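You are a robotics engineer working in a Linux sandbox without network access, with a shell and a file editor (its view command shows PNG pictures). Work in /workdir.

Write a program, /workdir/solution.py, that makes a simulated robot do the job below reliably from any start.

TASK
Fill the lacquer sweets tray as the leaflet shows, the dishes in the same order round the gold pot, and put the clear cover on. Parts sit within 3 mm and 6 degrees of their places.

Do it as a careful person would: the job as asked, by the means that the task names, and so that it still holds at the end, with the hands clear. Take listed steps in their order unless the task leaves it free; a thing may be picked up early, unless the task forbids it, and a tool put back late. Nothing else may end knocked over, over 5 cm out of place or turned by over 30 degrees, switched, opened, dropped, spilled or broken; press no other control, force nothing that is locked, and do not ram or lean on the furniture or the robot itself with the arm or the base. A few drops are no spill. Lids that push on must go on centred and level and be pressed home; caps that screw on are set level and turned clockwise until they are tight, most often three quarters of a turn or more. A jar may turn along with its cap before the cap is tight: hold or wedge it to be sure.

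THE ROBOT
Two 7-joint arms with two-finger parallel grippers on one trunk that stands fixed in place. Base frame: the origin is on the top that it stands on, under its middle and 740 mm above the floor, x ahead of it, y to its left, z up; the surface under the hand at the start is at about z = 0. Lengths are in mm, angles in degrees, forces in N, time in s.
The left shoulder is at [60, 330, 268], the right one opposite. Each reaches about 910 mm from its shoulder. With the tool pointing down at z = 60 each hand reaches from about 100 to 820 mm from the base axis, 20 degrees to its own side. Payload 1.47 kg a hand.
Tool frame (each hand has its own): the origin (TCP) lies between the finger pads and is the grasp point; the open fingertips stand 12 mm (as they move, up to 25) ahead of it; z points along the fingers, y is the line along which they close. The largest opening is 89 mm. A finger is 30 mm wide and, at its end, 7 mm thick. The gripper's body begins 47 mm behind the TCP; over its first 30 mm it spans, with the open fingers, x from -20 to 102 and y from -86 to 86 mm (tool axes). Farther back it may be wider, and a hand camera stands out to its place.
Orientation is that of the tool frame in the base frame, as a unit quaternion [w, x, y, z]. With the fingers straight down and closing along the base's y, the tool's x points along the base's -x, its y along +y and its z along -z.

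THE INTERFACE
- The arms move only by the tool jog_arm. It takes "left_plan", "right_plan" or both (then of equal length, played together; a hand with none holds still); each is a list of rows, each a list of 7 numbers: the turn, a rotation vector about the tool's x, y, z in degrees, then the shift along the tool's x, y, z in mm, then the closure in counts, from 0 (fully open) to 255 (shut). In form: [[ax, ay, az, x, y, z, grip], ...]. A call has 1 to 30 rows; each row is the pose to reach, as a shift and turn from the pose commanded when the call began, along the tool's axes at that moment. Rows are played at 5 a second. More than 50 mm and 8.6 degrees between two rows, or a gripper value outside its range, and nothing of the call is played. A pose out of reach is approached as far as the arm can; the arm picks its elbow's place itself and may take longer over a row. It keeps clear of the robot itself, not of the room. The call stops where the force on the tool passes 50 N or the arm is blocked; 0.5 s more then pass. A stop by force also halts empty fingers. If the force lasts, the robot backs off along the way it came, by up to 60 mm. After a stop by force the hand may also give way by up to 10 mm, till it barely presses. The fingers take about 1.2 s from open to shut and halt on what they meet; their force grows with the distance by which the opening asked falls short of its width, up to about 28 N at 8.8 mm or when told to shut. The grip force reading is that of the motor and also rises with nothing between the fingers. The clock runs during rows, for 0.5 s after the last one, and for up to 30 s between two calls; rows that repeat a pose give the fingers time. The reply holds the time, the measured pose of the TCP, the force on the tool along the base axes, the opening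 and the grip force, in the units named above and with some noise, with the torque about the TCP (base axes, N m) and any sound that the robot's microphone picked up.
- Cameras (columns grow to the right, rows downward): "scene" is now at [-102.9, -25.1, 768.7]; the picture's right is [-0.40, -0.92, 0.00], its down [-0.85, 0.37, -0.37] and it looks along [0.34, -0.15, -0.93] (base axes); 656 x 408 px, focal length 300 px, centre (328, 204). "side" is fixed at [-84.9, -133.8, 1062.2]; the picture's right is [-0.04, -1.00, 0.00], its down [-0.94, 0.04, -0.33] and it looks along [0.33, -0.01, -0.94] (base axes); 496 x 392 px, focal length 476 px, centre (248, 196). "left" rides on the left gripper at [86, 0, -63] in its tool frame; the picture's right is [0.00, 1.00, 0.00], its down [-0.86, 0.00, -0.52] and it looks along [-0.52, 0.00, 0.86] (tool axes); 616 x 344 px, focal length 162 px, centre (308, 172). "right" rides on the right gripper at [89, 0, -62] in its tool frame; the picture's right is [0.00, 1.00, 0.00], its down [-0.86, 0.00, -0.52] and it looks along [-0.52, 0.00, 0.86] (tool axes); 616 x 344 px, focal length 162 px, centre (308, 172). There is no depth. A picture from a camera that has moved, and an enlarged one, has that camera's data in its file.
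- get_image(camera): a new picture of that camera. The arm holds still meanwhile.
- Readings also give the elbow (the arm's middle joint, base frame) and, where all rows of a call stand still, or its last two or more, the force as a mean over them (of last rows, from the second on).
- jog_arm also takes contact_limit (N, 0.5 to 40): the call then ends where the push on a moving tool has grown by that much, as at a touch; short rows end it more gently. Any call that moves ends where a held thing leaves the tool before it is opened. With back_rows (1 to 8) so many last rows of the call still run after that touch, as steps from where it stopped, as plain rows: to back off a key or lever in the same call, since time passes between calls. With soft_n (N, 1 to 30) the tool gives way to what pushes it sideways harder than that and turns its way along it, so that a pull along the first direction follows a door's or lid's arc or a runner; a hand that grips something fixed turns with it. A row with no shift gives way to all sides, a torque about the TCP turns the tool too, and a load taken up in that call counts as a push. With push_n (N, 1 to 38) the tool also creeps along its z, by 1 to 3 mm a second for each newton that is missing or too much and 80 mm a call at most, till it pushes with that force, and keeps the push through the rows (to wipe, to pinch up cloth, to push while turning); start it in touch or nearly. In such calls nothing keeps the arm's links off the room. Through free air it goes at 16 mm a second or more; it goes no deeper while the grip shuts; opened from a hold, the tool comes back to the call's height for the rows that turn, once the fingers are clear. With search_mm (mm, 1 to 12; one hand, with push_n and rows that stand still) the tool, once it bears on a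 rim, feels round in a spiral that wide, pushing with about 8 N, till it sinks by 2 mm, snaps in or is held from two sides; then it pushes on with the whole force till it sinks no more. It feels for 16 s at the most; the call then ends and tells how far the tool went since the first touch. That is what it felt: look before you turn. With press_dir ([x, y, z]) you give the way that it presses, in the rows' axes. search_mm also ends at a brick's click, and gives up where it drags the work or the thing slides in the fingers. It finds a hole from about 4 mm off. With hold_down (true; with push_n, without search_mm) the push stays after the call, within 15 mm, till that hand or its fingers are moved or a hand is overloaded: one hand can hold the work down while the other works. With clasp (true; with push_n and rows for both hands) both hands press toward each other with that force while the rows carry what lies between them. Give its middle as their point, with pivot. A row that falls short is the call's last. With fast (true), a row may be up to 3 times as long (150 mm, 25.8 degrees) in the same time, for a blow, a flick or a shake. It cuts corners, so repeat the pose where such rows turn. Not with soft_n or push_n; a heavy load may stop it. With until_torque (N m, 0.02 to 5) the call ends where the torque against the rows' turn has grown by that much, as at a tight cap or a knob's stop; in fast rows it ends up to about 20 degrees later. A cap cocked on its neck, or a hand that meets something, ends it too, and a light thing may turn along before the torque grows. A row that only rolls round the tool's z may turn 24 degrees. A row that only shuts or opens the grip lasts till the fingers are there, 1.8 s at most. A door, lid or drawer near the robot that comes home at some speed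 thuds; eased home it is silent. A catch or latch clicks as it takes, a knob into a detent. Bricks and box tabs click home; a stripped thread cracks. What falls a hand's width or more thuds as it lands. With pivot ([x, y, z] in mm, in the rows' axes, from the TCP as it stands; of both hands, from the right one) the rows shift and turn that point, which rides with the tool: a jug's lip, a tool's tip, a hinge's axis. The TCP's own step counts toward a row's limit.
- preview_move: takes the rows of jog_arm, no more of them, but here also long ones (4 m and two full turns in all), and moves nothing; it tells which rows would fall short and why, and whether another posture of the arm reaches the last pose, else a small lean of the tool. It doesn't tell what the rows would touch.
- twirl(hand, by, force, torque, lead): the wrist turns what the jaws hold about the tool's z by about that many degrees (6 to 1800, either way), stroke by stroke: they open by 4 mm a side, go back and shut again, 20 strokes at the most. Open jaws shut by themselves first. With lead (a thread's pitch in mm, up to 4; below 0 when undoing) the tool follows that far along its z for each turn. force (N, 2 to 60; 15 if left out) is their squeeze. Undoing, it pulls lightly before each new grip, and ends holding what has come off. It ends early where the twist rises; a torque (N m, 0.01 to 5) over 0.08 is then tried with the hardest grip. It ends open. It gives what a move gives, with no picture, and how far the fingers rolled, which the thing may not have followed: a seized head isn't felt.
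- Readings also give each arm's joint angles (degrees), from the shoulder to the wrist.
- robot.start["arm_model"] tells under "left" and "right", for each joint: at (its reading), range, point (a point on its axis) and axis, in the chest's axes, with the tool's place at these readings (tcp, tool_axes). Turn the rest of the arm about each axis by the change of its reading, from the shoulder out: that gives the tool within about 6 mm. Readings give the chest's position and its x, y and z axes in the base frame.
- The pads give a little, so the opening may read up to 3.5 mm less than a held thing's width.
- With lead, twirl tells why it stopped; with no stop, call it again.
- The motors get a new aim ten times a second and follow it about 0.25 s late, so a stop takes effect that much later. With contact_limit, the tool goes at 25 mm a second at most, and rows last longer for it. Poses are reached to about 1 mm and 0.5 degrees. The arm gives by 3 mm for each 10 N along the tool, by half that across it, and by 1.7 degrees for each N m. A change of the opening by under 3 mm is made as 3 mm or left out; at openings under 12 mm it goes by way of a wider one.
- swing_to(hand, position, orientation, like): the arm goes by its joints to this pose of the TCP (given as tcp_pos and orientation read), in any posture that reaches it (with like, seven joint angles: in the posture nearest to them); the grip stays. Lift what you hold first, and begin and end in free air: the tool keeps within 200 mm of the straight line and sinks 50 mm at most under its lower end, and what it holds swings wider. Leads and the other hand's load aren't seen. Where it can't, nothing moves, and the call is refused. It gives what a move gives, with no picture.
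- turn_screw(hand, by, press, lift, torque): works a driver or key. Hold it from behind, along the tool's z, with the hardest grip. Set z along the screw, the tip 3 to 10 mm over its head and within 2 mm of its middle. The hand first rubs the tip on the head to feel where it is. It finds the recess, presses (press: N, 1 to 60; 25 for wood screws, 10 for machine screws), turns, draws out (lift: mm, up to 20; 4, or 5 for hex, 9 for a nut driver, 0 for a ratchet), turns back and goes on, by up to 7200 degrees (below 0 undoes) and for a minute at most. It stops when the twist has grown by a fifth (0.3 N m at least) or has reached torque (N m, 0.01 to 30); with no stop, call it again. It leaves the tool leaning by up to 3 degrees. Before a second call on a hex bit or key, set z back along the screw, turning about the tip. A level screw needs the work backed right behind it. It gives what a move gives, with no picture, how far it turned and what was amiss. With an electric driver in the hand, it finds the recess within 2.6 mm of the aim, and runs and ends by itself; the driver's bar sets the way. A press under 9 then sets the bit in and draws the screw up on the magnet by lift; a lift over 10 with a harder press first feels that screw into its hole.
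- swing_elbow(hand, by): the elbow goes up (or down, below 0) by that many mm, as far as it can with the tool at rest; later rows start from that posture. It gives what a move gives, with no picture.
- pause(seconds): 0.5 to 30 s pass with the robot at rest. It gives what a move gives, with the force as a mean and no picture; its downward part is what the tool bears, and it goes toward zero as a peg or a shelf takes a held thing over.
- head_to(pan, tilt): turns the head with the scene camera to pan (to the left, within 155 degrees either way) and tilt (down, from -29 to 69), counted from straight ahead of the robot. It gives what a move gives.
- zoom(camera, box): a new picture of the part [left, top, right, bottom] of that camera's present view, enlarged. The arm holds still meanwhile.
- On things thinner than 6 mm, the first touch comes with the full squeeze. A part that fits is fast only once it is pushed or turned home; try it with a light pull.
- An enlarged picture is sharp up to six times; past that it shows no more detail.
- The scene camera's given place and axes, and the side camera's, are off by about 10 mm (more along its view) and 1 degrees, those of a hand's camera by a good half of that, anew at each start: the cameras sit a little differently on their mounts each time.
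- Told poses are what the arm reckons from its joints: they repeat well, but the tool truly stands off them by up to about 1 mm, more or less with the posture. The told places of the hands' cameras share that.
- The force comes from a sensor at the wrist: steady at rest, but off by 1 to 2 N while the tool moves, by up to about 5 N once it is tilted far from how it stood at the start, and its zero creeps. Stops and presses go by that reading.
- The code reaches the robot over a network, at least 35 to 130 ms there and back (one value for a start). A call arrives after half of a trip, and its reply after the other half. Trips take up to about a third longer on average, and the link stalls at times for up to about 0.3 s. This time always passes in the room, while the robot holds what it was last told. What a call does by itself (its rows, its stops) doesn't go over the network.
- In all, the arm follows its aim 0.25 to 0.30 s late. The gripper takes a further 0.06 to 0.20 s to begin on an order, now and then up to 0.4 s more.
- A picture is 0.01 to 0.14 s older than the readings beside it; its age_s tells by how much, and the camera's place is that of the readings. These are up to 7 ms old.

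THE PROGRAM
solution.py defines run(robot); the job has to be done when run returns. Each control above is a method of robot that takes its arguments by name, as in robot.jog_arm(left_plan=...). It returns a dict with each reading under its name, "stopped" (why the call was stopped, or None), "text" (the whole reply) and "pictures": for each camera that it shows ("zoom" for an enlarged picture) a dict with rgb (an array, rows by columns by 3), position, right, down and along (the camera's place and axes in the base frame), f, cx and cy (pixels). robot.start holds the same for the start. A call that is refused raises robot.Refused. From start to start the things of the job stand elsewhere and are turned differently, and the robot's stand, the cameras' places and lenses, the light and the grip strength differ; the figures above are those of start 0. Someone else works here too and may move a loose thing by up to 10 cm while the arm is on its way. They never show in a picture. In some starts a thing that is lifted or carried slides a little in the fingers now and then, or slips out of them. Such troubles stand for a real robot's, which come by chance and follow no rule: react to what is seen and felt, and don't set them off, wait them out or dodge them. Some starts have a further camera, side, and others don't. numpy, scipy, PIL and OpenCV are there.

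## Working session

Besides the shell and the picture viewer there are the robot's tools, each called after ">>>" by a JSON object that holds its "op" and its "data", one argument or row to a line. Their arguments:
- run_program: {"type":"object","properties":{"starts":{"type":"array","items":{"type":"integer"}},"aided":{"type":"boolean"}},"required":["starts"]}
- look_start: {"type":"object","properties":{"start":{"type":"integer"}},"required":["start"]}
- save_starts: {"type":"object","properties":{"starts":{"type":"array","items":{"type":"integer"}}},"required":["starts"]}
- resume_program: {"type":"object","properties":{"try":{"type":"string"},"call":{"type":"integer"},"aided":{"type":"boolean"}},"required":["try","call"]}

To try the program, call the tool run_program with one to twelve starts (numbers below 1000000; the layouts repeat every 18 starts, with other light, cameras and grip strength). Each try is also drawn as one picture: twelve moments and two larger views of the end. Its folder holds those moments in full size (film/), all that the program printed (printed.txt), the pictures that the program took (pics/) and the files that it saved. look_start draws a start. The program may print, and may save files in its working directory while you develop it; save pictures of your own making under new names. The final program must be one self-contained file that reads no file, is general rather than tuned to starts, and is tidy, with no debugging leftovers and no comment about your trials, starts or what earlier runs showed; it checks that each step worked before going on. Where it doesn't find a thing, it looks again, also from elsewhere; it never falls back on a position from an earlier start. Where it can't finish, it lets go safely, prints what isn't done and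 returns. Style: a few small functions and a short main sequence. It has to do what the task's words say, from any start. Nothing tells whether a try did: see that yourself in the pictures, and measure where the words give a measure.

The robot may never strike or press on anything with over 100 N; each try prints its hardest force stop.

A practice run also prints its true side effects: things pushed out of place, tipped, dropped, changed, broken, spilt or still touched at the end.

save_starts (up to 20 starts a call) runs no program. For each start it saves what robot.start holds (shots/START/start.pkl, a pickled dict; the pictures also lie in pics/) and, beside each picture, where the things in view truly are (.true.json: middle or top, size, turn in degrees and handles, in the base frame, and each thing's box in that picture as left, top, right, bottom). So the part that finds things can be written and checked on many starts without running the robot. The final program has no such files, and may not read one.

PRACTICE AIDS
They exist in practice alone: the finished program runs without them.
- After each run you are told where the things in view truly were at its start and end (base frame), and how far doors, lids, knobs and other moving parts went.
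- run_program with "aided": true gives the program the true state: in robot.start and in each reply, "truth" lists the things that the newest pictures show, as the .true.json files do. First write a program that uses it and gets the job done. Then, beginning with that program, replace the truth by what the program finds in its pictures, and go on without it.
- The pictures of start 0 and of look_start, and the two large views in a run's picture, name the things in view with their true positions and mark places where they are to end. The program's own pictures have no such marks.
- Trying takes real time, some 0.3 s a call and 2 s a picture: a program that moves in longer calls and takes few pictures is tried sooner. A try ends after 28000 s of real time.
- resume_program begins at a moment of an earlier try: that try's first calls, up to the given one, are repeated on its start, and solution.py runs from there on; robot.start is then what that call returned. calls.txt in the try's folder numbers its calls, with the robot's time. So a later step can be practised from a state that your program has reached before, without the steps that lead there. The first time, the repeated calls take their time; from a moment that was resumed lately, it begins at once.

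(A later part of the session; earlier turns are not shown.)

View /workdir/tmp/a.png

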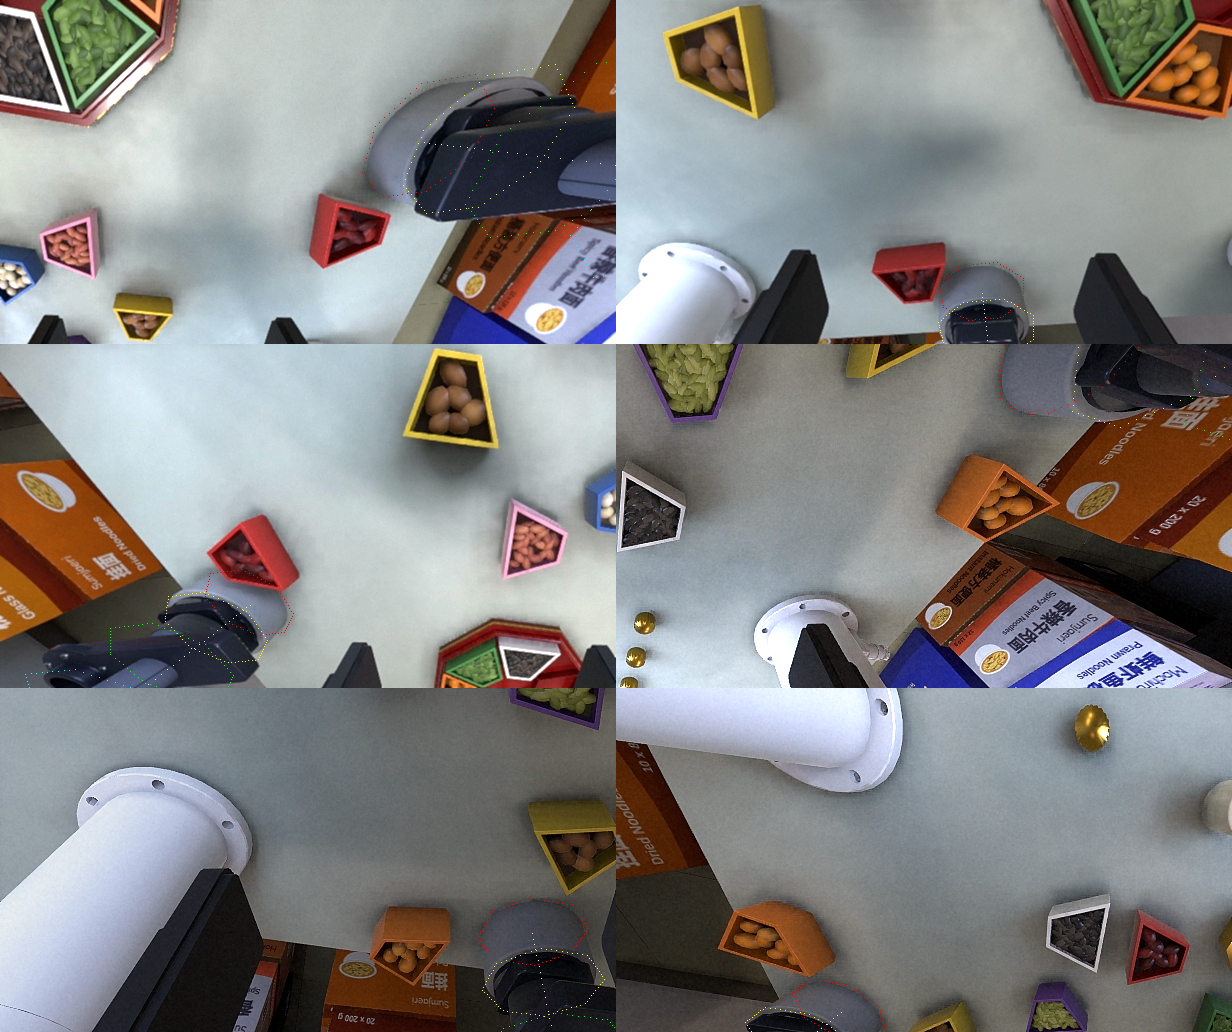

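```bash
cd /workdir; wc -l src/*.py; cat src/e_job.py
```

```text
   85 src/a_geom.py
  148 src/b_vision.py
  189 src/c_shapes.py
  148 src/d_arm.py
  494 src/e_job.py
   41 src/t_collect.py
   71 src/t_debug.py
 1176 total


# ---------------------------------------------------------------- the table

class Table:
    """What stands where, and the ways of the two arms between it."""

    def __init__(self, robot):
        self.left, self.right = Arm(robot, "left"), Arm(robot, "right")
        self.arm = self.left
        self.tray, self.leaflet = Thing("tray", TRAY, LACQUER), Thing("leaflet", LEAFLET)
        self.parts = [Thing(f"{colour} dish", DISH, tints, frame(yaw=-45 * slot) @ frame(SLOT_RADIUS, 0, FLOOR))
                      for slot, (colour, tints) in enumerate(DISHES.items())]
        self.parts += [Thing("pot", POT, GOLD, frame(z=FLOOR)), Thing("cover", COVER, GOLD, frame(z=LEDGE))]
        self.centre = np.array([LANE, 0])  # of the work: the tray's middle, once that is known

    def things(self, but=None):
        return [thing for thing in (self.tray, self.leaflet, *self.parts) if thing is not but and thing.frame is not None]

    def solids(self, but=None):
        return [moved(thing.frame, thing.shape.body) for thing in self.things(but)]

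    def room(self, points, but=None):
        """How far these points keep clear of the things and of the table's top."""
        return min(points[..., 2].min() - 4, *[thing.gap(points) for thing in self.things(but)])

    def seats(self, part):
        return part.turned(self.tray.frame @ part.seat)

    def set_tray(self, place):
        self.tray.frame, self.centre = place, place[:2, 3]
        for part in self.parts:
            if part.seated:
                part.frame = place @ part.seat

    def in_lane(self, spot):
        """The nearest spot in the lane between the arms' bases and the leaflet, where the hand may turn."""
        return np.r_[np.clip(spot[0], LANE, max(LANE, self.centre[0])), spot[1:]]

    def route(self, start, goal):
        first, last = self.in_lane(start), self.in_lane(goal)
        lane = np.linspace(first, last, 2 + int(norm(last[:2] - first[:2]) // 250))
        for pose in lane:
            pose[3] = np.clip(pose[3], self.arm.bearing(pose) - TWIST, self.arm.bearing(pose) + TWIST)
        return [*lane, np.array(goal, float)]

    def travel(self, goal):
        start = raised(self.arm.pose, max(0, 120 - self.arm.pose[2]))
        self.arm.go(start, *self.route(start, goal))

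    def rest(self, x, y, z, yaw):
        """Go there with the hand upright and the elbow high."""
        self.travel([x, y, z, yaw, 0, 0])
        self.arm.raise_elbow()

    def park(self):
        if self.arm is self.left:
            self.rest(320, 620, HIGH, 50)
        else:
            self.rest(320, self.centre[1] - 400, HIGH, 0)

    def use(self, arm):
        """Work on with this arm; the other one keeps out of its way."""
        if arm is not self.arm:
            self.park()
            self.arm = arm

    def circle(self, centre, radius, heights):
        """Views of a spot from four sides."""
        arm, views = self.arm, []
        way = self.in_lane(centre) - arm.shoulder
        spot = arm.shoulder + way * min(1, 610 / norm(way))
        bearing = arm.bearing(spot)
        for twist, aside, height in zip((-135, -45, 45, 135), (50, -30, -50, 30), heights):
            self.travel([*(spot + aside * heading(bearing + 90)), height, bearing + twist, 0, 0])
            views.append(arm.look(centre, radius))
        return views


# ---------------------------------------------------------------- finding things

def find_tray(table):
    for x, y in (330, -150), (450, -200), (450, 100), (300, 100):
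        table.rest(x, y, HIGH, 0)
        view = table.arm.look([x, y], 280)
        for score, place in detect(view, TRAY.sketch, [x, y], 300, range(0, 45, 5), 6):
            if score > TRAY.least and table.tray.mismatch(view, place) < 0.9:
                return table.set_tray(place)
    raise Trouble("the tray is not to be seen")


def fit_mount(views, tray):
    """How the camera sits on the hand and where the tray is, if these views of the empty tray agree."""
    def errors(guess):
        place, terms = tray @ frame(*guess[6:8], 0, guess[8]), [guess[:6] * [.04, .04, .04, .3, .3, .3]]
        for view, seen in sightings:
            view.set_mount(guess[:6])
            terms.append(misses(view, seen, place))
        return np.concatenate(terms)

    guess = np.zeros(9)
    for shift, turn in (24, 4), (12, 3), (5, 2), (2, 1):
        place, span = tray @ frame(*guess[6:8], 0, guess[8]), (shift, shift, shift, turn, 0, 0)
        sightings = [(view, match(view, bare_tray_edges(view, place), place, span)) for view in views]
        guess = least_squares(errors, guess, loss="cauchy", f_scale=0.4).x
    if np.mean([seen.share for view, seen in sightings]) > 0.7 and np.median(np.abs(errors(guess))) < 0.4:
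        return guess[:6], tray @ frame(*guess[6:8], 0, guess[8])


def calibrate(table, arm):
    """Find the tray, and learn from it how this hand's camera sits."""
    table.use(arm)
    for _ in range(3):
        find_tray(table)
        fit = fit_mount(table.circle(table.centre, 135, (250, 140, 250, 140)), table.tray.frame)
        if fit:
            arm.mount = fit[0]
            return table.set_tray(fit[1])
    raise Trouble("the views of the tray do not agree")


def find_leaflet(table):
    table.use(table.left)
    x, y = table.centre
    for aside, yaw in (100, -90), (150, -150), (250, -90):
        table.rest(300, y + aside, HIGH, yaw)
        view = table.left.look([x + 250, y], 260, 265)
        for score, place in detect(view, LEAFLET.sketch, [x + 200, y], 200, range(-12, 13, 3), 6):
            if score > LEAFLET.least:
                table.leaflet.frame = place
                return
    raise Trouble("the leaflet is not to be seen")


def recognise(table, view, shape, place):
    """The part of that shape whose colours show at this place, if any."""
    part = min((part for part in table.parts if part.shape is shape), key=lambda part: part.mismatch(view, place))
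    return part if part.mismatch(view, place) < 0.7 else None


def scan(table, view, centre):
    """Note the loose parts that stand upright on the table in this view, and give them."""
    found = []
    for shape in DISH, POT, COVER:
        for score, rough in detect(view, shape.sketch, centre, 270, range(0, shape.period, 9))[:16]:
            if score > 0.7 * shape.least and min(table.tray.gap(rough[:3, 3]), table.leaflet.gap(rough[:3, 3])) > 10:
                place, share, *_ = measure(view, shape, rough, (4, 4, 0, 7, 0, 0))
                part = recognise(table, view, shape, place)
                if (score + share) / 2 > shape.least and part and not part.seated and part not in found:
                    part.frame = place
                    found.append(part)
    return found


def search(table, wanted):
    """Look from one vantage after another till these parts are found."""
    y = table.centre[1]
    vantages = [(300, min(y + 330, 200), 0), (520, y + 330, 0), (330, y - 300, 0), (280, y + 520, 0),
                (600, y + 420, -60), (480, y - 330, 0), (280, y + 60, 0), (280, y - 380, 60)]
    for *spot, yaw in vantages:
        table.use(table.left if spot[1] > y else table.right)
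        table.arm.opening = OPEN
        table.rest(*spot, HIGH, yaw)
        centre = spot - 90 * heading(yaw)
        found = scan(table, table.arm.look(centre, 230), centre)
        wanted = [part for part in wanted if part not in found]
        if not wanted:
            return
    raise Trouble("not to be seen: " + ", ".join(part.name for part in wanted))


def see_tray(table, view):
    """Measure the tray anew, by its own edges and those of the dishes in it. Tells whether it was there."""
    dishes = [moved(part.seat, DISH.edges) for part in table.parts if part.seated and part.shape is DISH]
    edges = np.concatenate([bare_tray_edges(view, table.tray.frame), *dishes])
    place, share, *_ = measure(view, TRAY, table.tray.frame, (6, 6, 0, 4, 0, 0), table.solids(table.tray), edges)
    if share > 0.55:
        table.set_tray(place)
    return share > 0.55


def follow_tray(table):
    """Find a tray that has been moved, from high above its old place."""
    arm, yaw = table.arm, pose_of(table.tray.frame)[3]
    table.travel([*arm.pose[:2], 250, *arm.pose[3:]])
    rims = [moved(part.seat, DISH.sketch[::2]) for part in table.parts if part.seated and part.shape is DISH]
    found = detect(arm.look(table.centre, 240), np.concatenate([TRAY.sketch, *rims]), table.centre, 130,
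                   yaw + np.arange(-21, 22, 3))
    if not found or found[0][0] < 0.2:
        raise Trouble("the tray is not to be seen")
    table.set_tray(found[0][1])


def look_closely(arm, part, place):
    return arm.look(place[:2, 3], part.shape.corners[:, 0].max() + 35, place[2, 3] + 55)


def in_seat(table, part):
    """Whether a close look shows the part in its seat."""
    seat = table.tray.frame @ part.seat
    view = look_closely(table.arm, part, seat)
    place, share, *_ = measure(view, part.shape, seat, [8] * 6, table.solids(part), part.shape.crown)
    return share > 0.65 and near(place, seat, 3, 5) and recognise(table, view, part.shape, place) is part


def openness(view, dish):
    """Above zero where this view shows a filling at the top of this dish's frame, or a plain face at its foot."""
    sight = moved(inv(dish), view.eye) - [0, 0, 18]
    face = cut(sides(trapezoid(8, 0), trapezoid(14, 0), trapezoid(20, 0)), 2)[:, 0] + [0, 0, 36 * (sight[2] > 0)]
    return sight[2] / norm(sight) * (view.sample(moved(dish, face), norm(edge_directions(view, 0.5), axis=2)).mean() - 0.1)


def locate(table, views, part, centre):
    """The part's frame, whichever way up, if these views show it near centre."""
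    taken = [moved(other.frame, other.shape.body).mean(0) for other in table.parts if other is not part]
    place, score = hunt(views, part.shape, part.tints, centre, taken)
    if score < part.shape.least:
        return None
    if part.shape is DISH and sum(openness(view, place) for view in views) < 0:
        place = place @ frame(z=36, roll=180)
    place = triangulate(views, part.shape, place, table.solids(part))
    floor = part.seat[2, 3] if norm(place[:2, 3] - table.centre) < 100 else 0
    if tilt(place) < 6 and abs(place[2, 3] - floor) < 3.5:
        return frame(*moved(place, [0, 0, 30])[:2], floor, pose_of(place)[3])
    return place


def find_again(table, part):
    """Look for a part from four sides of where it was last, and failing that all over the table."""
    centre, table.arm.opening = part.frame[:2, 3], OPEN
    views = table.circle(centre, 170, [200] * 4)
    see_tray(table, views[0])
    place = locate(table, views, part, centre)
    if place is None:
        return search(table, [part])
    part.frame = place
    part.seated = any(near(place, seat, 2.5, 4) for seat in table.seats(part))


# ---------------------------------------------------------------- planning

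def hand_cost(table, arm, part, place, grasp):
    """How awkward and how cramped it is for a hand to hold the part at that place."""
    hand = place @ grasp.frame
    strain = arm.strain(hand)
    if strain == np.inf:
        return strain
    points = moved(hand, hand_points(grasp.opening))
    room, leaflet = table.room(points, but=part), table.leaflet.gap(points)
    if room < 1 or leaflet < 3:
        return np.inf
    return strain + 100 / room + 1000 / leaflet + 0.1 * norm(moved(hand, [100, 0, 0])[:2] - table.centre)


def transfer_cost(table, part, start, tray):
    """The least cost at which one arm takes a part from start to its seat by an upright grasp."""
    return min(hand_cost(table, arm, part, start, grasp)
               + min(arm.strain(place @ grasp.frame) for place in part.turned(tray @ part.seat))
               for arm in (table.left, table.right) for grasp in part.shape.grasps
               if grasp.cost == 0 and tilt(grasp.frame) < 1)


def choose_first_slot(table):
    """The tray's eight slots are alike: begin with the one that makes the dishes easiest to carry."""
    def cost(tray):
        return sum(min(500, transfer_cost(table, part, part.frame, tray)) for part in table.parts[:8])

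    table.set_tray(min(table.tray.turned(table.tray.frame), key=cost))


def clear_route(table, start, goal, opening):
    """The route between two poses, if the hand passes the leaflet on it."""
    waypoints = [start, *table.route(start, goal)]
    poses = np.concatenate([np.linspace(*leg, 8) for leg in zip(waypoints, waypoints[1:])])
    points = np.array([moved(frame(*pose), hand_points(opening)) for pose in poses])
    return waypoints[1:] if table.leaflet.gap(points) > 3 else None


def feasible(table, part, grasp, goal):
    """Whether the working arm can fetch the part with this grasp and take it to the goal."""
    arm = table.arm
    take, put = arm.wound(part.frame @ grasp.frame), arm.wound(goal @ grasp.frame)
    there = clear_route(table, arm.pose, raised(take), grasp.opening)
    on = clear_route(table, raised(take), raised(put), grasp.opening)
    return there and on and arm.reaches([*there, take, raised(take), *on, put])


def plan(table, part, goals):
    """The best grasp and goal, of these with their costs, that an arm can manage; that arm is put to work."""
    options = {table.left: [], table.right: []}
    for arm, (number, grasp) in product(options, enumerate(part.shape.grasps)):
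        cost = hand_cost(table, arm, part, part.frame, grasp) + grasp.cost
        cost += 40 * (arm is not table.arm) + 100 * part.failures[arm, number]
        if cost < np.inf:
            ends = [(cost + extra + hand_cost(table, arm, part, goal, grasp), number, goal) for extra, goal in goals]
            options[arm] += sorted((end for end in ends if end[0] < np.inf), key=lambda end: end[0])[:3]
    for arm in sorted(filter(options.get, options), key=lambda arm: min(option[0] for option in options[arm])):
        table.use(arm)
        spot = table.in_lane(part.frame[:2, 3])
        spot[1] = arm.sign * max(arm.sign * spot[1], -100)
        table.rest(*spot, 200, arm.bearing(spot))
        for _, number, goal in sorted(options[arm], key=lambda option: option[0])[:30]:
            if feasible(table, part, part.shape.grasps[number], goal):
                return number, goal
    return None, None


def free_places(table, part):
    """Free places on the table, with their costs, from which a part can be taken to its seat."""
    x, y = table.centre
    table.use(table.left)
    table.rest(330, y + 150, HIGH, 0)
    view = table.arm.look([300, y + 150], 260)
    clutter = norm(edge_directions(view, 1.5), axis=2)
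    disc = np.concatenate([octagon(share * part.shape.corners[:, :2].max(), 1) for share in (0.3, 0.7, 1.1, 1.4)])
    places = []
    for spot in product(range(150, 520, 25), np.arange(y - 100, y + 400, 25)):
        points = disc + [*spot, 0]
        room, edginess = min(thing.gap(points) for thing in table.things(part)), view.sample(points, clutter).mean()
        if room > 5 and edginess < 0.1 and view.shows(points).all():
            places += [(1000 / room + 1000 * edginess + transfer_cost(table, part, place, table.tray.frame), place)
                       for place in (frame(*spot, 0, yaw) for yaw in range(0, part.shape.period, 60))]
    return sorted((place for place in places if place[0] < np.inf), key=lambda place: place[0])[:60]


def resting_goals(table, part):
    """Ways to set a part down: upright, on an edge from which it falls upright, or from its head onto a side."""
    places = free_places(table, part)
    angles = [angle for angle in (35, 110) if angle < tilt(part.frame) - 20]
    for (cost, place), angle, side in product(places[:], angles, (0, 112.5, 180, 247.5)):
        goal = place @ frame(yaw=side, pitch=angle) @ frame(yaw=-side)
        goal[2, 3] -= moved(goal, part.shape.corners)[:, 2].min()
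        places.append((cost + 5 * angle, goal))
    return places


# ---------------------------------------------------------------- handling parts

def approach(table, part, grasp):
    """Go over the part for a close look. Tells whether it stands where the plan has it."""
    arm, expected = table.arm, part.frame
    arm.opening = grasp.opening
    table.travel(raised(arm.wound(expected @ grasp.frame)))
    view, level = look_closely(arm, part, expected), tilt(expected) < 0.1
    span = (9, 9, 0, 8, 0, 0) if level else (4, 4, 4, 4, 4, 4)
    place, share, *_ = measure(view, part.shape, expected, span, table.solids(part))
    if share < 0.6 or (level and recognise(table, view, part.shape, place) is not part):
        raise Trouble("it is not where it was")
    part.frame = place
    return near(expected, place, 7, 8)


def in_hand(table, view, part, hold):
    """The hand's frame in that of the held part, measured anew."""
    hand = table.arm.frame
    part.frame, share, *_ = measure(view, part.shape, hand @ inv(hold), (7, 1.5, 7, 2, 8, 0.7), table.solids(part), pivot=hold)
    if share < 0.55:
        raise Trouble("it has slid in the fingers")
    return inv(part.frame) @ hand


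def pick(table, part, grasp, take):
    """Grip the part and lift it. Gives the hand's frame in that of the part."""
    arm = table.arm
    arm.go(backed(take, 45))
    if arm.feel_down(take) > 3:
        raise Trouble("the hand does not get down to it")
    arm.grip(grasp.width - 10)
    if abs(arm.width - grasp.width + 1) > 4:
        raise Trouble("it is not between the fingers")
    hold = in_hand(table, look_closely(arm, part, part.frame), part, grasp.frame)
    arm.go(raised(take))
    return hold


def release(arm, grasp):
    arm.grip(max(grasp.opening, min(OPEN, arm.width + 10)))
    clear = backed(arm.pose, 40)
    arm.go(clear, raised(clear, 45))


def put_back(table, grasp, take):
    """Set what is still held down where it was taken."""
    arm = table.arm
    if arm.opening < grasp.width - 5 < arm.width and not near(arm.frame, frame(*take), 10, 10):
        arm.go(raised(arm.pose, max(0, take[2] + LIFT - arm.pose[2])))
        table.travel(raised(take))
        arm.feel_down(raised(take, -2))


def line_up(table, part, hold, turn):
    """Bring the held part over its seat, by sight of both. Gives the hand's pose at the seat, and the hold."""
    arm = table.arm
    for _ in range(5):
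        view = arm.look(table.centre, 135, 100)
        hold = in_hand(table, view, part, hold)
        there = see_tray(table, view)
        if not there:
            follow_tray(table)
        put = arm.wound(table.tray.frame @ part.seat @ turn @ hold, arm.twist())
        if not there:
            table.travel(raised(put))
        elif near(arm.frame, frame(*raised(put, 48)), 2.5, 2):
            return put, hold
        else:
            arm.go(raised(put, 48))
    raise Trouble("it does not line up with its seat")


def seat(table, part, grasp, hold, goal):
    """Lower the held part into its seat; if it meets a rib, lift it and try a little to one side."""
    arm, turn = table.arm, inv(table.tray.frame @ part.seat) @ goal
    table.travel(raised(arm.wound(goal @ grasp.frame), LIFT - FLOOR))
    for nudge in (0, 0), (1.2, 0), (-1.2, 0), (0, 1.2), (0, -1.2):
        put, hold = line_up(table, part, hold, turn)
        put[:2] += nudge
        arm.go(raised(put, 42))
        if any(arm.feel_down(raised(put, -1.5)) < 4 for _ in range(3)):  # a rub on a wall ends a touch, too
            return
        arm.go(raised(put, LIFT - FLOOR))
    raise Trouble("it does not go into its seat")


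def set_down(table, part, grasp, hold, goal):
    arm = table.arm
    put = arm.wound(goal @ grasp.frame)
    table.travel(raised(put))
    arm.go(raised(put, 45))
    arm.feel_down(raised(put, -3))


def carry(table, part, grasp, goal, deliver):
    """Pick the part up, deliver it to the goal and let it go."""
    take = table.arm.wound(part.frame @ grasp.frame, table.arm.twist())
    try:
        deliver(table, part, grasp, pick(table, part, grasp, take), goal)
    except Trouble:
        put_back(table, grasp, take)
        raise
    finally:
        part.frame = table.arm.frame @ inv(grasp.frame)
        release(table.arm, grasp)


def move(table, part):
    """Take a part to its seat or, where no arm can, to a place from which one can."""
    deliver = seat
    number, goal = plan(table, part, [(0, place) for place in table.seats(part)])
    if goal is None:
        deliver = set_down
        number, goal = plan(table, part, resting_goals(table, part))
    if goal is None:
        raise Trouble("no arm can take it")
    if approach(table, part, part.shape.grasps[number]):
        part.failures[table.arm, number] += 1
        carry(table, part, part.shape.grasps[number], goal, deliver)
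        if deliver is set_down:
            part.failures.clear()
            return find_again(table, part)
        part.seated = see_tray(table, table.arm.look(table.centre, 135, 60)) and in_seat(table, part)
        if not part.seated:
            raise Trouble("it does not show in its seat")


def put_in(table, part):
    for _ in range(10):
        try:
            move(table, part)
        except Trouble as trouble:
            print(f"The {part.name}: {trouble}. Looking for it again.")
            find_again(table, part)
        if part.seated:
            part.frame = table.tray.frame @ part.seat
            return
    raise Trouble(f"the {part.name} does not get into the tray")


def run(robot):
    table = Table(robot)
    try:
        for arm in table.left, table.right:
            arm.go(raised(arm.pose, HIGH - arm.pose[2]))
        calibrate(table, table.right)
        calibrate(table, table.left)
        find_leaflet(table)
        search(table, table.parts)
        choose_first_slot(table)
        for part in table.parts:
            put_in(table, part)
    except Trouble as trouble:
        print(f"Not in place: {', '.join(part.name for part in table.parts if not part.seated)} ({trouble})")
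    with suppress(Trouble):
        table.arm.grip(OPEN)
        table.park()
```

```bash
cd /workdir; cat src/a_geom.py src/b_vision.py src/c_shapes.py
```

```text
"""Fill the lacquer sweets tray as its leaflet shows, and put the clear cover on.

Lengths are in mm and angles in degrees. A pose is [x, y, z, yaw, pitch, roll], a frame
its 4x4 matrix. A thing's frame lies in the middle of its foot. A hand's frame lies at
the TCP, with x toward the hand's camera, y along the jaws' travel and z up the wrist.
"""
from collections import Counter, namedtuple
from contextlib import suppress
from itertools import product

import cv2
import numpy as np
from numpy.linalg import inv, norm
from scipy.ndimage import gaussian_filter1d, maximum_filter, maximum_filter1d
from scipy.optimize import least_squares
from scipy.spatial import ConvexHull
from scipy.spatial.transform import Rotation


class Trouble(Exception):
    """A step did not work."""


# ---------------------------------------------------------------- geometry

def frame(x=0, y=0, z=0, yaw=0, pitch=0, roll=0):
    matrix = np.eye(4)
    matrix[:3, :3] = Rotation.from_euler("ZYX", [yaw, pitch, roll], degrees=True).as_matrix()
    matrix[:3, 3] = x, y, z
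    return matrix


def pose_of(matrix):
    return np.r_[matrix[:3, 3], Rotation.from_matrix(matrix[:3, :3]).as_euler("ZYX", degrees=True)]


def moved(matrix, points):
    return np.asarray(points, float) @ matrix[:3, :3].T + matrix[:3, 3]


def near(first, second, shift, turn):
    change = inv(first) @ second
    return norm(change[:3, 3]) < shift and Rotation.from_matrix(change[:3, :3]).magnitude() < np.radians(turn)


def tilt(matrix):
    return np.degrees(np.arccos(matrix[2, 2].clip(-1, 1)))


def wrap(angle, period=360):
    return (angle + period / 2) % period - period / 2


def heading(angle):
    return np.stack([np.cos(np.radians(angle)), np.sin(np.radians(angle))], -1)


def octagon(apothem, z):
    return np.c_[heading(45 * np.arange(8) - 22.5) * apothem / np.cos(np.pi / 8), np.full(8, z)]


def trapezoid(inset, z):
    """A dish's outline, its long side toward +x."""
    x = np.array([1, 1, -1, -1]) * (27 - inset)
    half = 38 - (27 - x) * np.tan(np.pi / 8) - inset / np.cos(np.pi / 8)
    return np.c_[x, half * [-1, 1, 1, -1], np.full(4, z)]


def sides(*polygons):
    return np.concatenate([np.stack([corners, np.roll(corners, -1, 0)], 1) for corners in polygons])


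def wireframe(*polygons):
    """The sides of polygons that stand above one another, and the lines between their corners."""
    return np.concatenate([sides(*polygons), *[np.stack(pair, 1) for pair in zip(polygons, polygons[1:])]])


def cut(lines, length):
    """Cut lines into edges of about that length, leaving out their ends."""
    edges = []
    for start, end in lines:
        count = max(1, round(norm(end - start) / length))
        cuts = start + np.linspace(0.08, 0.92, count + 1)[:, None] * (end - start)
        edges += zip(cuts[:-1], cuts[1:])
    return np.array(edges)


# ---------------------------------------------------------------- vision

class View:
    """A hand camera's picture. The camera sits off its told frame by mount, and sees the table's top as ground."""

    def __init__(self, picture, mount, fingers=(), ground=None):
        self.rgb, self.fingers, self.ground = picture["rgb"].astype(np.float32), fingers, ground
        self.f, self.centre = picture["f"], np.array([picture["cx"], picture["cy"]]) - 0.5
        self.size = np.array(self.rgb.shape[1::-1])
        self.told = np.eye(4)
        self.told[:3] = np.stack([picture[key] for key in ("right", "down", "along", "position")], 1)
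        self.set_mount(mount)

    def set_mount(self, mount):
        self.camera = self.told @ frame(*mount)
        self.eye = self.camera[:3, 3]

    def scale(self, points):
        """Pixels to the millimetre at these points."""
        return self.f / np.maximum((points - self.eye) @ self.camera[:3, 2], 1)

    def pixels(self, points):
        return (points - self.eye) @ self.camera[:3, :2] * self.scale(points)[..., None] + self.centre

    def shows(self, points, solids=()):
        """Which points are in the picture, and neither behind a finger nor behind one of these convex solids."""
        pixels = self.pixels(points)
        shown = ((pixels > 2) & (pixels < self.size - 3)).all(-1)
        for corners in (*self.fingers, *solids):
            faces = ConvexHull(corners).equations
            slope = (self.eye - points) @ faces[:, :3].T
            crossing = -(points @ faces[:, :3].T + faces[:, 3]) / slope
            shown &= np.where(slope > 0, crossing, 1).min(-1) - np.where(slope < 0, crossing, 0).max(-1) < 0.005
        return shown

    def sample(self, points, image):
        return lookup(image, self.pixels(points)[None])[0]

    def tint(self, rgb):
        """The logarithm of a colour, against that of the table's top."""
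        return np.log((rgb + 8) / (self.ground + 8))


def unlikeness(tints, others):
    """How far tints differ, where brightness counts little."""
    errors = np.subtract(tints, others)
    return norm(errors - 0.7 * errors.mean(-1, keepdims=True), axis=-1)


def lookup(image, pixels):
    return cv2.remap(image, pixels.astype(np.float32), None, cv2.INTER_LINEAR, borderMode=cv2.BORDER_REPLICATE)


def edge_directions(view, blur):
    """Each pixel's edge direction, as cosine and sine of twice its angle, times its clearness."""
    image = cv2.GaussianBlur(np.log(view.rgb + 20), (0, 0), 0.9)
    gx, gy = (cv2.Sobel(image, cv2.CV_32F, *order, scale=1 / 8) for order in ((1, 0), (0, 1)))
    xx, yy, xy = (gx * gx).sum(2), (gy * gy).sum(2), (gx * gy).sum(2)
    field = cv2.GaussianBlur(np.dstack([yy - xx, -2 * xy]) / (xx + yy + 0.003)[..., None], (0, 0), blur)
    field[[0, -1]] = field[:, [0, -1]] = 0
    return field


def agreement(view, field, starts, ends):
    """How well the picture's edge directions follow these edges."""
    first, last = view.pixels(starts), view.pixels(ends)
    dx, dy = np.moveaxis(last - first, -1, 0)
    found = lookup(field, (first + last) / 2)
    return (found[..., 0] * (dx * dx - dy * dy) + found[..., 1] * 2 * dx * dy) / (dx * dx + dy * dy + 1e-6)


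def detect(view, edges, centre, reach, yaws, step=4):
    """Scores and rough frames of upright things with these edges within reach of centre, best first."""
    field = edge_directions(view, 0.6 * step * view.scale(np.r_[centre, 0]).clip(0.5, 5))
    offsets = np.arange(-reach, reach + 1, step)
    grid = np.dstack(np.meshgrid(offsets + centre[0], offsets + centre[1], 0))
    scores = np.array([sum(agreement(view, field, grid + start, grid + end) for start, end in moved(frame(yaw=yaw), edges))
                       for yaw in yaws])
    best, turn = scores.max(0) / len(edges), scores.argmax(0)
    peaks = map(tuple, np.argwhere((best == maximum_filter(best, 2 * (30 // step) + 1)) & (best > 0.05)))
    return [(best[at], frame(*grid[at], yaws[turn[at]])) for at in sorted(peaks, key=lambda at: -best[at])]


def edge_peaks(view, edges, reach, step=0.125):
    """The contrast across each edge, at its peaks and zero between, by offset in mm."""
    points = view.pixels(np.linspace(edges[:, 0], edges[:, 1], 9))
    tangent, scale = points[-1] - points[0], view.scale(edges.mean(1))[:, None]
    normal = tangent[:, ::-1] * [-1, 1] / norm(tangent, axis=1, keepdims=True)
    offsets = np.arange(-reach, reach + step, step)
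    across = (normal * scale)[:, None] * offsets[:, None]
    profile = np.mean([lookup(view.rgb, row[:, None] + across) for row in points], 0)
    blur = max(0.25, 0.7 / np.median(scale)) / step
    slope = norm(gaussian_filter1d(profile, blur, axis=1, order=1), axis=2) * blur
    contrast = slope / (gaussian_filter1d(profile.mean(2), 3 * blur, axis=1) + 25)
    peaks = (slope == maximum_filter1d(slope, 5, axis=1)) & (contrast > 0.015)
    return offsets, peaks * contrast / (contrast + 0.08), normal / scale


def best_shift(offsets, peaks, slopes, span):
    """The change of pose within span that lays the most edges on peaks; of two alike, the smaller."""
    random, rows = np.random.default_rng(0), np.arange(len(peaks))
    shifts = random.uniform(-1, 1, (12000, 6)) * span
    step = offsets[1] - offsets[0]
    for width in (0.9, 0.6, 0.4, 0.3):
        soft = gaussian_filter1d(peaks, width / step, axis=1)
        index = np.rint((shifts @ slopes.T - offsets[0]) / step).astype(int).clip(0, len(offsets) - 1)
        fit = soft[rows, index].sum(1) * (1 - 0.2 * norm(shifts / (span + 1e-4), axis=1))
        best = shifts[np.argsort(-fit)[:150]]
        jitter = random.normal(size=(3000, 6)) * width / (np.abs(slopes).max(0) + 1e-3)
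        shifts = np.r_[best, (np.repeat(best, 20, 0) + jitter).clip(-span, span)]
    return best[0]


Match = namedtuple("Match", "frame share points pixels normals")


def match(view, edges, guess, span):
    """Lay a thing's edges on the picture, within span (a pose in the thing's axes) of guess.

    Gives its frame, the share of its edges that was found, and for these their middles,
    the pixels where they show and the directions across them.
    """
    edges, span = edges[view.shows(moved(guess, edges)).all(1)], np.array(span, float)
    if len(edges) < 12:
        return Match(guess, 0, np.zeros((0, 3)), np.zeros((0, 2)), np.zeros((0, 2)))
    points = edges.mean(1)
    for width in (1, 0.25):
        base = view.pixels(moved(guess, points))
        motion = np.stack([view.pixels(moved(guess @ frame(*unit), points)) - base for unit in np.eye(6)], -1)
        reach = 2 + (norm(motion, axis=1) @ span * width / view.scale(moved(guess, points))).max()
        offsets, peaks, normals = edge_peaks(view, moved(guess, edges), min(reach, 30))
        slopes = np.einsum("np,npk->nk", normals, motion)
        shift = best_shift(offsets, peaks, slopes, span * width)
        for _ in range(4):
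            weights = peaks * np.exp(-2 * (offsets - (slopes @ shift)[:, None]) ** 2)
            found, weight = offsets[weights.argmax(1)], weights.max(1)
            stiffness = slopes.T * weight @ slopes + np.diag(0.05 / (span + 1e-4) ** 2)
            shift = shift + np.linalg.solve(stiffness, slopes.T * weight @ (found - slopes @ shift))
        guess = guess @ frame(*shift)
    good, pixels = weight > 0.12, base + normals * (found / (normals ** 2).sum(1))[:, None]
    return Match(guess, good.mean(), points[good], pixels[good], (normals / norm(normals, axis=1)[:, None])[good])


def misses(view, seen, place):
    """By how many pixels the matched edges miss the picture's, if the thing has that frame."""
    return ((view.pixels(moved(place, seen.points)) - seen.pixels) * seen.normals).sum(1)


# ---------------------------------------------------------------- the things

FLOOR, LEDGE, RIM, SLOT_RADIUS = 6, 16, 26, 72

# The leaflet's dishes, clockwise from above, with the tints of their rims and fillings.
DISHES = {
    "orange": [[0.2, -0.3, -0.9], [-0.05, -0.55, -1.4]],
    "green": [[-0.5, -0.15, -0.5], [-0.5, -0.3, -0.75]],
    "white": [[0.4, 0.35, 0.4], [-0.85, -0.9, -0.85]],
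    "red": [[0.1, -0.7, -0.7], [-0.65, -1.4, -1.35]],
    "purple": [[-0.4, -0.7, -0.15], [-0.15, -0.15, -0.65]],
    "yellow": [[0.3, 0.15, -0.55], [-0.35, -0.7, -1.1]],
    "pink": [[0.3, -0.1, 0.1], [-0.1, -0.6, -0.75]],
    "blue": [[-0.6, -0.35, 0.1], [0.15, 0.05, 0.0]],
}
GOLD, LACQUER = [[0.1, -0.15, -0.9]], [[-0.3, -1.4, -1.3]]

Grasp = namedtuple("Grasp", "frame width opening cost")

# A shape is found by its sketch, if that scores at least as given, and measured by its edges; seated, it is
# checked by its crown. Its patches show its tints. Its corners enclose it, its body hides what is behind it.
# It looks alike after a turn of period.
Shape = namedtuple("Shape", "corners body period sketch least edges crown patches grasps lines", defaults=[()] * 5)


def fingertips(opening):
    """How far the fingertips stand ahead of the TCP."""
    return np.interp(opening, [20, 37, 54, 70, 89], [24.7, 24, 22.4, 19, 12.6])


def grasp_at(tips, width, cost=0, spare=12):
    return Grasp(tips @ frame(z=fingertips(width)), width, width + spare, cost)


def from_above(x, y, z, yaws, **jaws):
    """Grasps with the fingertips at that point, with the hand upright and leaning."""
    return [grasp_at(frame(x, y, z + 15 * np.sin(np.radians(abs(lean))), yaw, lean), **jaws)
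            for yaw, lean in product(yaws, (0, 12, 20, -20))]


def dish_grasps():
    """Across the parallel sides or a corner, and for a fallen dish from below or across rim and foot."""
    grasps = from_above(0, 0, 23, (90, -90), width=54)
    grasps += [grasp._replace(frame=frame(z=36, roll=180) @ grasp.frame) for grasp in grasps]
    for side in 1, -1:
        grasps += from_above(13.5, -5.6 * side, 20, (22.5 * side, 22.5 * side + 180), width=70.2, cost=250)
    for yaw, flip in product(np.arange(0, 360, 22.5), (90, -90)):
        tips = heading(yaw) * ((trapezoid(0, 0)[:, :2] @ heading(yaw)).max() - 20)
        grasps.append(grasp_at(frame(*tips, 18, yaw, 90) @ frame(yaw=flip), width=36, cost=50, spare=18))
    return grasps


def bare_tray_edges(view, tray):
    """The empty tray's outline as this camera sees it, and the inside of its rim."""
    eye, lines = moved(inv(tray), view.eye), [*sides(octagon(100.4, RIM))]
    for side in range(8):
        out = heading(45 * side) @ eye[:2]
        outermost = max([(109, 0), (109, LEDGE), (102.4, RIM)], key=lambda step: (step[0] - out) / (eye[2] - step[1]))
        lines.append(sides(octagon(*outermost))[side])
    return cut(lines, 14)


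def dish_shape():
    rings = trapezoid(0, 0), trapezoid(0, 36)
    edges = cut(np.r_[wireframe(*rings), sides(trapezoid(3.2, 36))], 14)
    patches = cut(sides(trapezoid(1.6, 36)), 4)[:, 0], cut(sides(trapezoid(9, 30), trapezoid(14, 30)), 2)[:, 0]
    return Shape(np.vstack(rings), np.vstack(rings), 360, cut(sides(trapezoid(1.6, 36)), 20), 0.55,
                 edges, edges, patches, dish_grasps(), cut(wireframe(*rings), 28))


def pot_shape():
    rings = octagon(39.7, 0), octagon(40, 28.5), octagon(30, 33.7)
    edges = cut(wireframe(*rings), 12)
    return Shape(np.vstack([*rings, octagon(10, 55)]), np.vstack(rings), 45, cut(sides(*rings[1:]), 30), 0.5,
                 edges, edges, [np.r_[octagon(24, 33.7), octagon(35, 31)]],
                 from_above(0, 0, 37, range(0, 360, 45), width=20, spare=25), cut(wireframe(*rings), 40))


def cover_shape():
    knob = octagon(12, 51), octagon(12, 72)
    return Shape(np.vstack([octagon(108, 0), octagon(108, 50), octagon(12, 74)]), np.vstack(knob), 45,
                 cut(sides(octagon(108.3, 3), octagon(11.5, 73)), 45), 0.35,
                 cut(sides(octagon(108.3, 1), octagon(108.3, 5.5), octagon(10.5, 74)), 25),
                 cut(np.r_[sides(octagon(10.5, 74)), wireframe(*knob)[8:]], 12), [octagon(5, 74)],
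                 from_above(0, 0, 54, range(0, 360, 45), width=24, spare=25),
                 cut(sides(octagon(108.3, 3), octagon(11.5, 73)), 45))


def tray_shape():
    corners = np.r_[octagon(109, 0), octagon(109, LEDGE), octagon(102.4, RIM)]
    sketch = cut(np.r_[sides(octagon(107, 20)), np.stack([octagon(44, 16), octagon(95, 16)], 1)], 50)
    return Shape(corners, corners, 45, sketch, 0.35, patches=[np.r_[octagon(60, FLOOR), octagon(80, FLOOR)]])


def leaflet_shape():
    """A leaning card, known by its border and its drawings of the tray; its frame is on its front foot."""
    corners = np.array([[x, y, z] for x, z in ((0, 0), (0, 8), (149, 266), (193, 0)) for y in (-212, 212)])
    drawings = [octagon(1, 0) * [high, wide, 0] + [up, left, 0] for up, left, high, wide in
                ((186, 136, 45, 50), (184, 1, 41, 46), (47, 136, 39, 43), (63, 1, 52, 57), (63, -134, 51, 51))]
    border = np.array([[0, -211, 0], [297, -211, 0], [297, 211, 0], [0, 211, 0]])
    return Shape(corners, corners, 360, moved(frame(z=7, pitch=-60), cut(sides(border, *drawings), 70)), 0.3)


DISH, POT, COVER, TRAY, LEAFLET = dish_shape(), pot_shape(), cover_shape(), tray_shape(), leaflet_shape()


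def measure(view, shape, guess, span, others=(), edges=None, pivot=frame()):
    """Match a shape within span of guess, counted about pivot. Edges behind its body or the other solids do not count."""
    edges = shape.edges if edges is None else edges
    edges = edges[view.shows(moved(guess, edges), [moved(guess, shape.body), *others]).all(1)]
    seen = match(view, moved(inv(pivot), edges), guess @ pivot, span)
    return seen._replace(frame=seen.frame @ inv(pivot), points=moved(pivot, seen.points))


def triangulate(views, shape, guess, others):
    """The frame near guess that fits the shape's edges in all the views."""
    def errors(shift):
        return np.concatenate([0.1 * shift, *[misses(view, seen, guess @ frame(*shift)) for view, seen in sightings]])

    for span in 6, 3, 1.5:
        sightings = [(view, measure(view, shape, guess, [span] * 6, others, pivot=frame(z=25))) for view in views]
        guess = guess @ frame(*least_squares(errors, np.zeros(6), loss="cauchy", f_scale=0.7).x)
    return guess


def hunt(views, shape, tints, centre, taken):
    """The rough frame near centre in which a shape best fits all the views, whichever way up, and how well it does.

    Random guesses, each a turn and a spot for the shape's middle, climb uphill on ever sharper
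    pictures. They keep above the table, and away from the points that are taken.
    """
    def points(turns, spots, model):
        return (model - middle) @ turns.transpose(0, 2, 1) + spots[:, None]

    def rate(turns, spots):
        spots[:, 2] -= points(turns, spots, shape.corners)[..., 2].min(1).clip(None, 0)
        starts, ends, inner = (points(turns, spots, model) for model in (*shape.lines.swapaxes(0, 1), core))
        score = 0
        for view, field, colour in zip(views, fields, colours):
            eyes = np.einsum("ni,nij->nj", view.eye - spots, turns) + middle
            shown = (eyes @ faces[:, :3].T + faces[:, 3] > 0) @ on_face.T | ~on_face.any(1)
            score += (agreement(view, field, starts, ends) * shown).mean(1) + 0.25 * lookup(colour, view.pixels(inner)).mean(1)
        return score / len(views) * (norm(spots[:, None] - taken, axis=2).min(1) > 25)

    random, middle, faces = np.random.default_rng(), shape.body.mean(0), ConvexHull(shape.body).equations
    on_face = np.abs(shape.lines.mean(1) @ faces[:, :3].T + faces[:, 3]) < 0.1
    core = middle + 0.6 * (shape.body[::len(shape.body) // 8] - middle)
    colours = [np.exp(-6 * unlikeness(view.tint(view.rgb)[:, :, None], tints).min(-1) ** 2) for view in views]
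    angles = random.uniform(size=(30000, 3)) ** [1, 2, 1] * [360, 180, 360]
    turns = Rotation.from_euler("ZYZ", angles, degrees=True).as_matrix()
    spots = random.uniform([*centre - 150, -60], [*centre + 150, middle[2] + 50], angles.shape)
    for blur, count in (5, 1500), (4, 500), (3, 150), (2, 40), (1, 10):
        fields = [edge_directions(view, blur * view.scale(np.r_[centre, 0])) for view in views]
        best, brood = np.argsort(-rate(turns, spots))[:count], 6000 // count
        for _ in range(8):
            steps = random.normal(size=(count * brood, 6)) * blur * 20 ** random.uniform(-0.5, 0.8, (count * brood, 1))
            steps[::brood] = 0
            turns = Rotation.from_rotvec(steps[:, :3], degrees=True).as_matrix() @ turns[best.repeat(brood)]
            spots = spots[best.repeat(brood)] + 0.4 * steps[:, 3:]
            scores = rate(turns, spots)
            best = scores.reshape(count, brood).argmax(1) + brood * np.arange(count)
        turns, spots, scores = turns[best], spots[best], scores[best]
    place = frame(*spots[scores.argmax()])
    place[:3, :3] = turns[scores.argmax()]
    return place @ frame(*-middle), scores.max()


class Thing:
    """A thing on the table. A part's seat is its frame in that of the tray."""

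    def __init__(self, name, shape, tints=(), seat=None):
        self.name, self.shape, self.tints, self.seat = name, shape, tints, seat
        self.faces = ConvexHull(shape.corners).equations
        self.frame, self.seated, self.failures = None, False, Counter()

    def turned(self, place):
        """The frames in which the thing looks as it does in this one."""
        return [place @ frame(yaw=yaw) for yaw in range(0, 360, self.shape.period)]

    def gap(self, points):
        """How far these points keep clear of the thing, at the least."""
        return (moved(inv(self.frame), points) @ self.faces[:, :3].T + self.faces[:, 3]).max(-1).min()

    def mismatch(self, view, place):
        """How unlike the thing's own the colours at that place are."""
        colours = np.array([np.median(view.sample(moved(place, patch), view.rgb), 0) for patch in self.shape.patches])
        return norm(unlikeness(view.tint(colours), self.tints))
```

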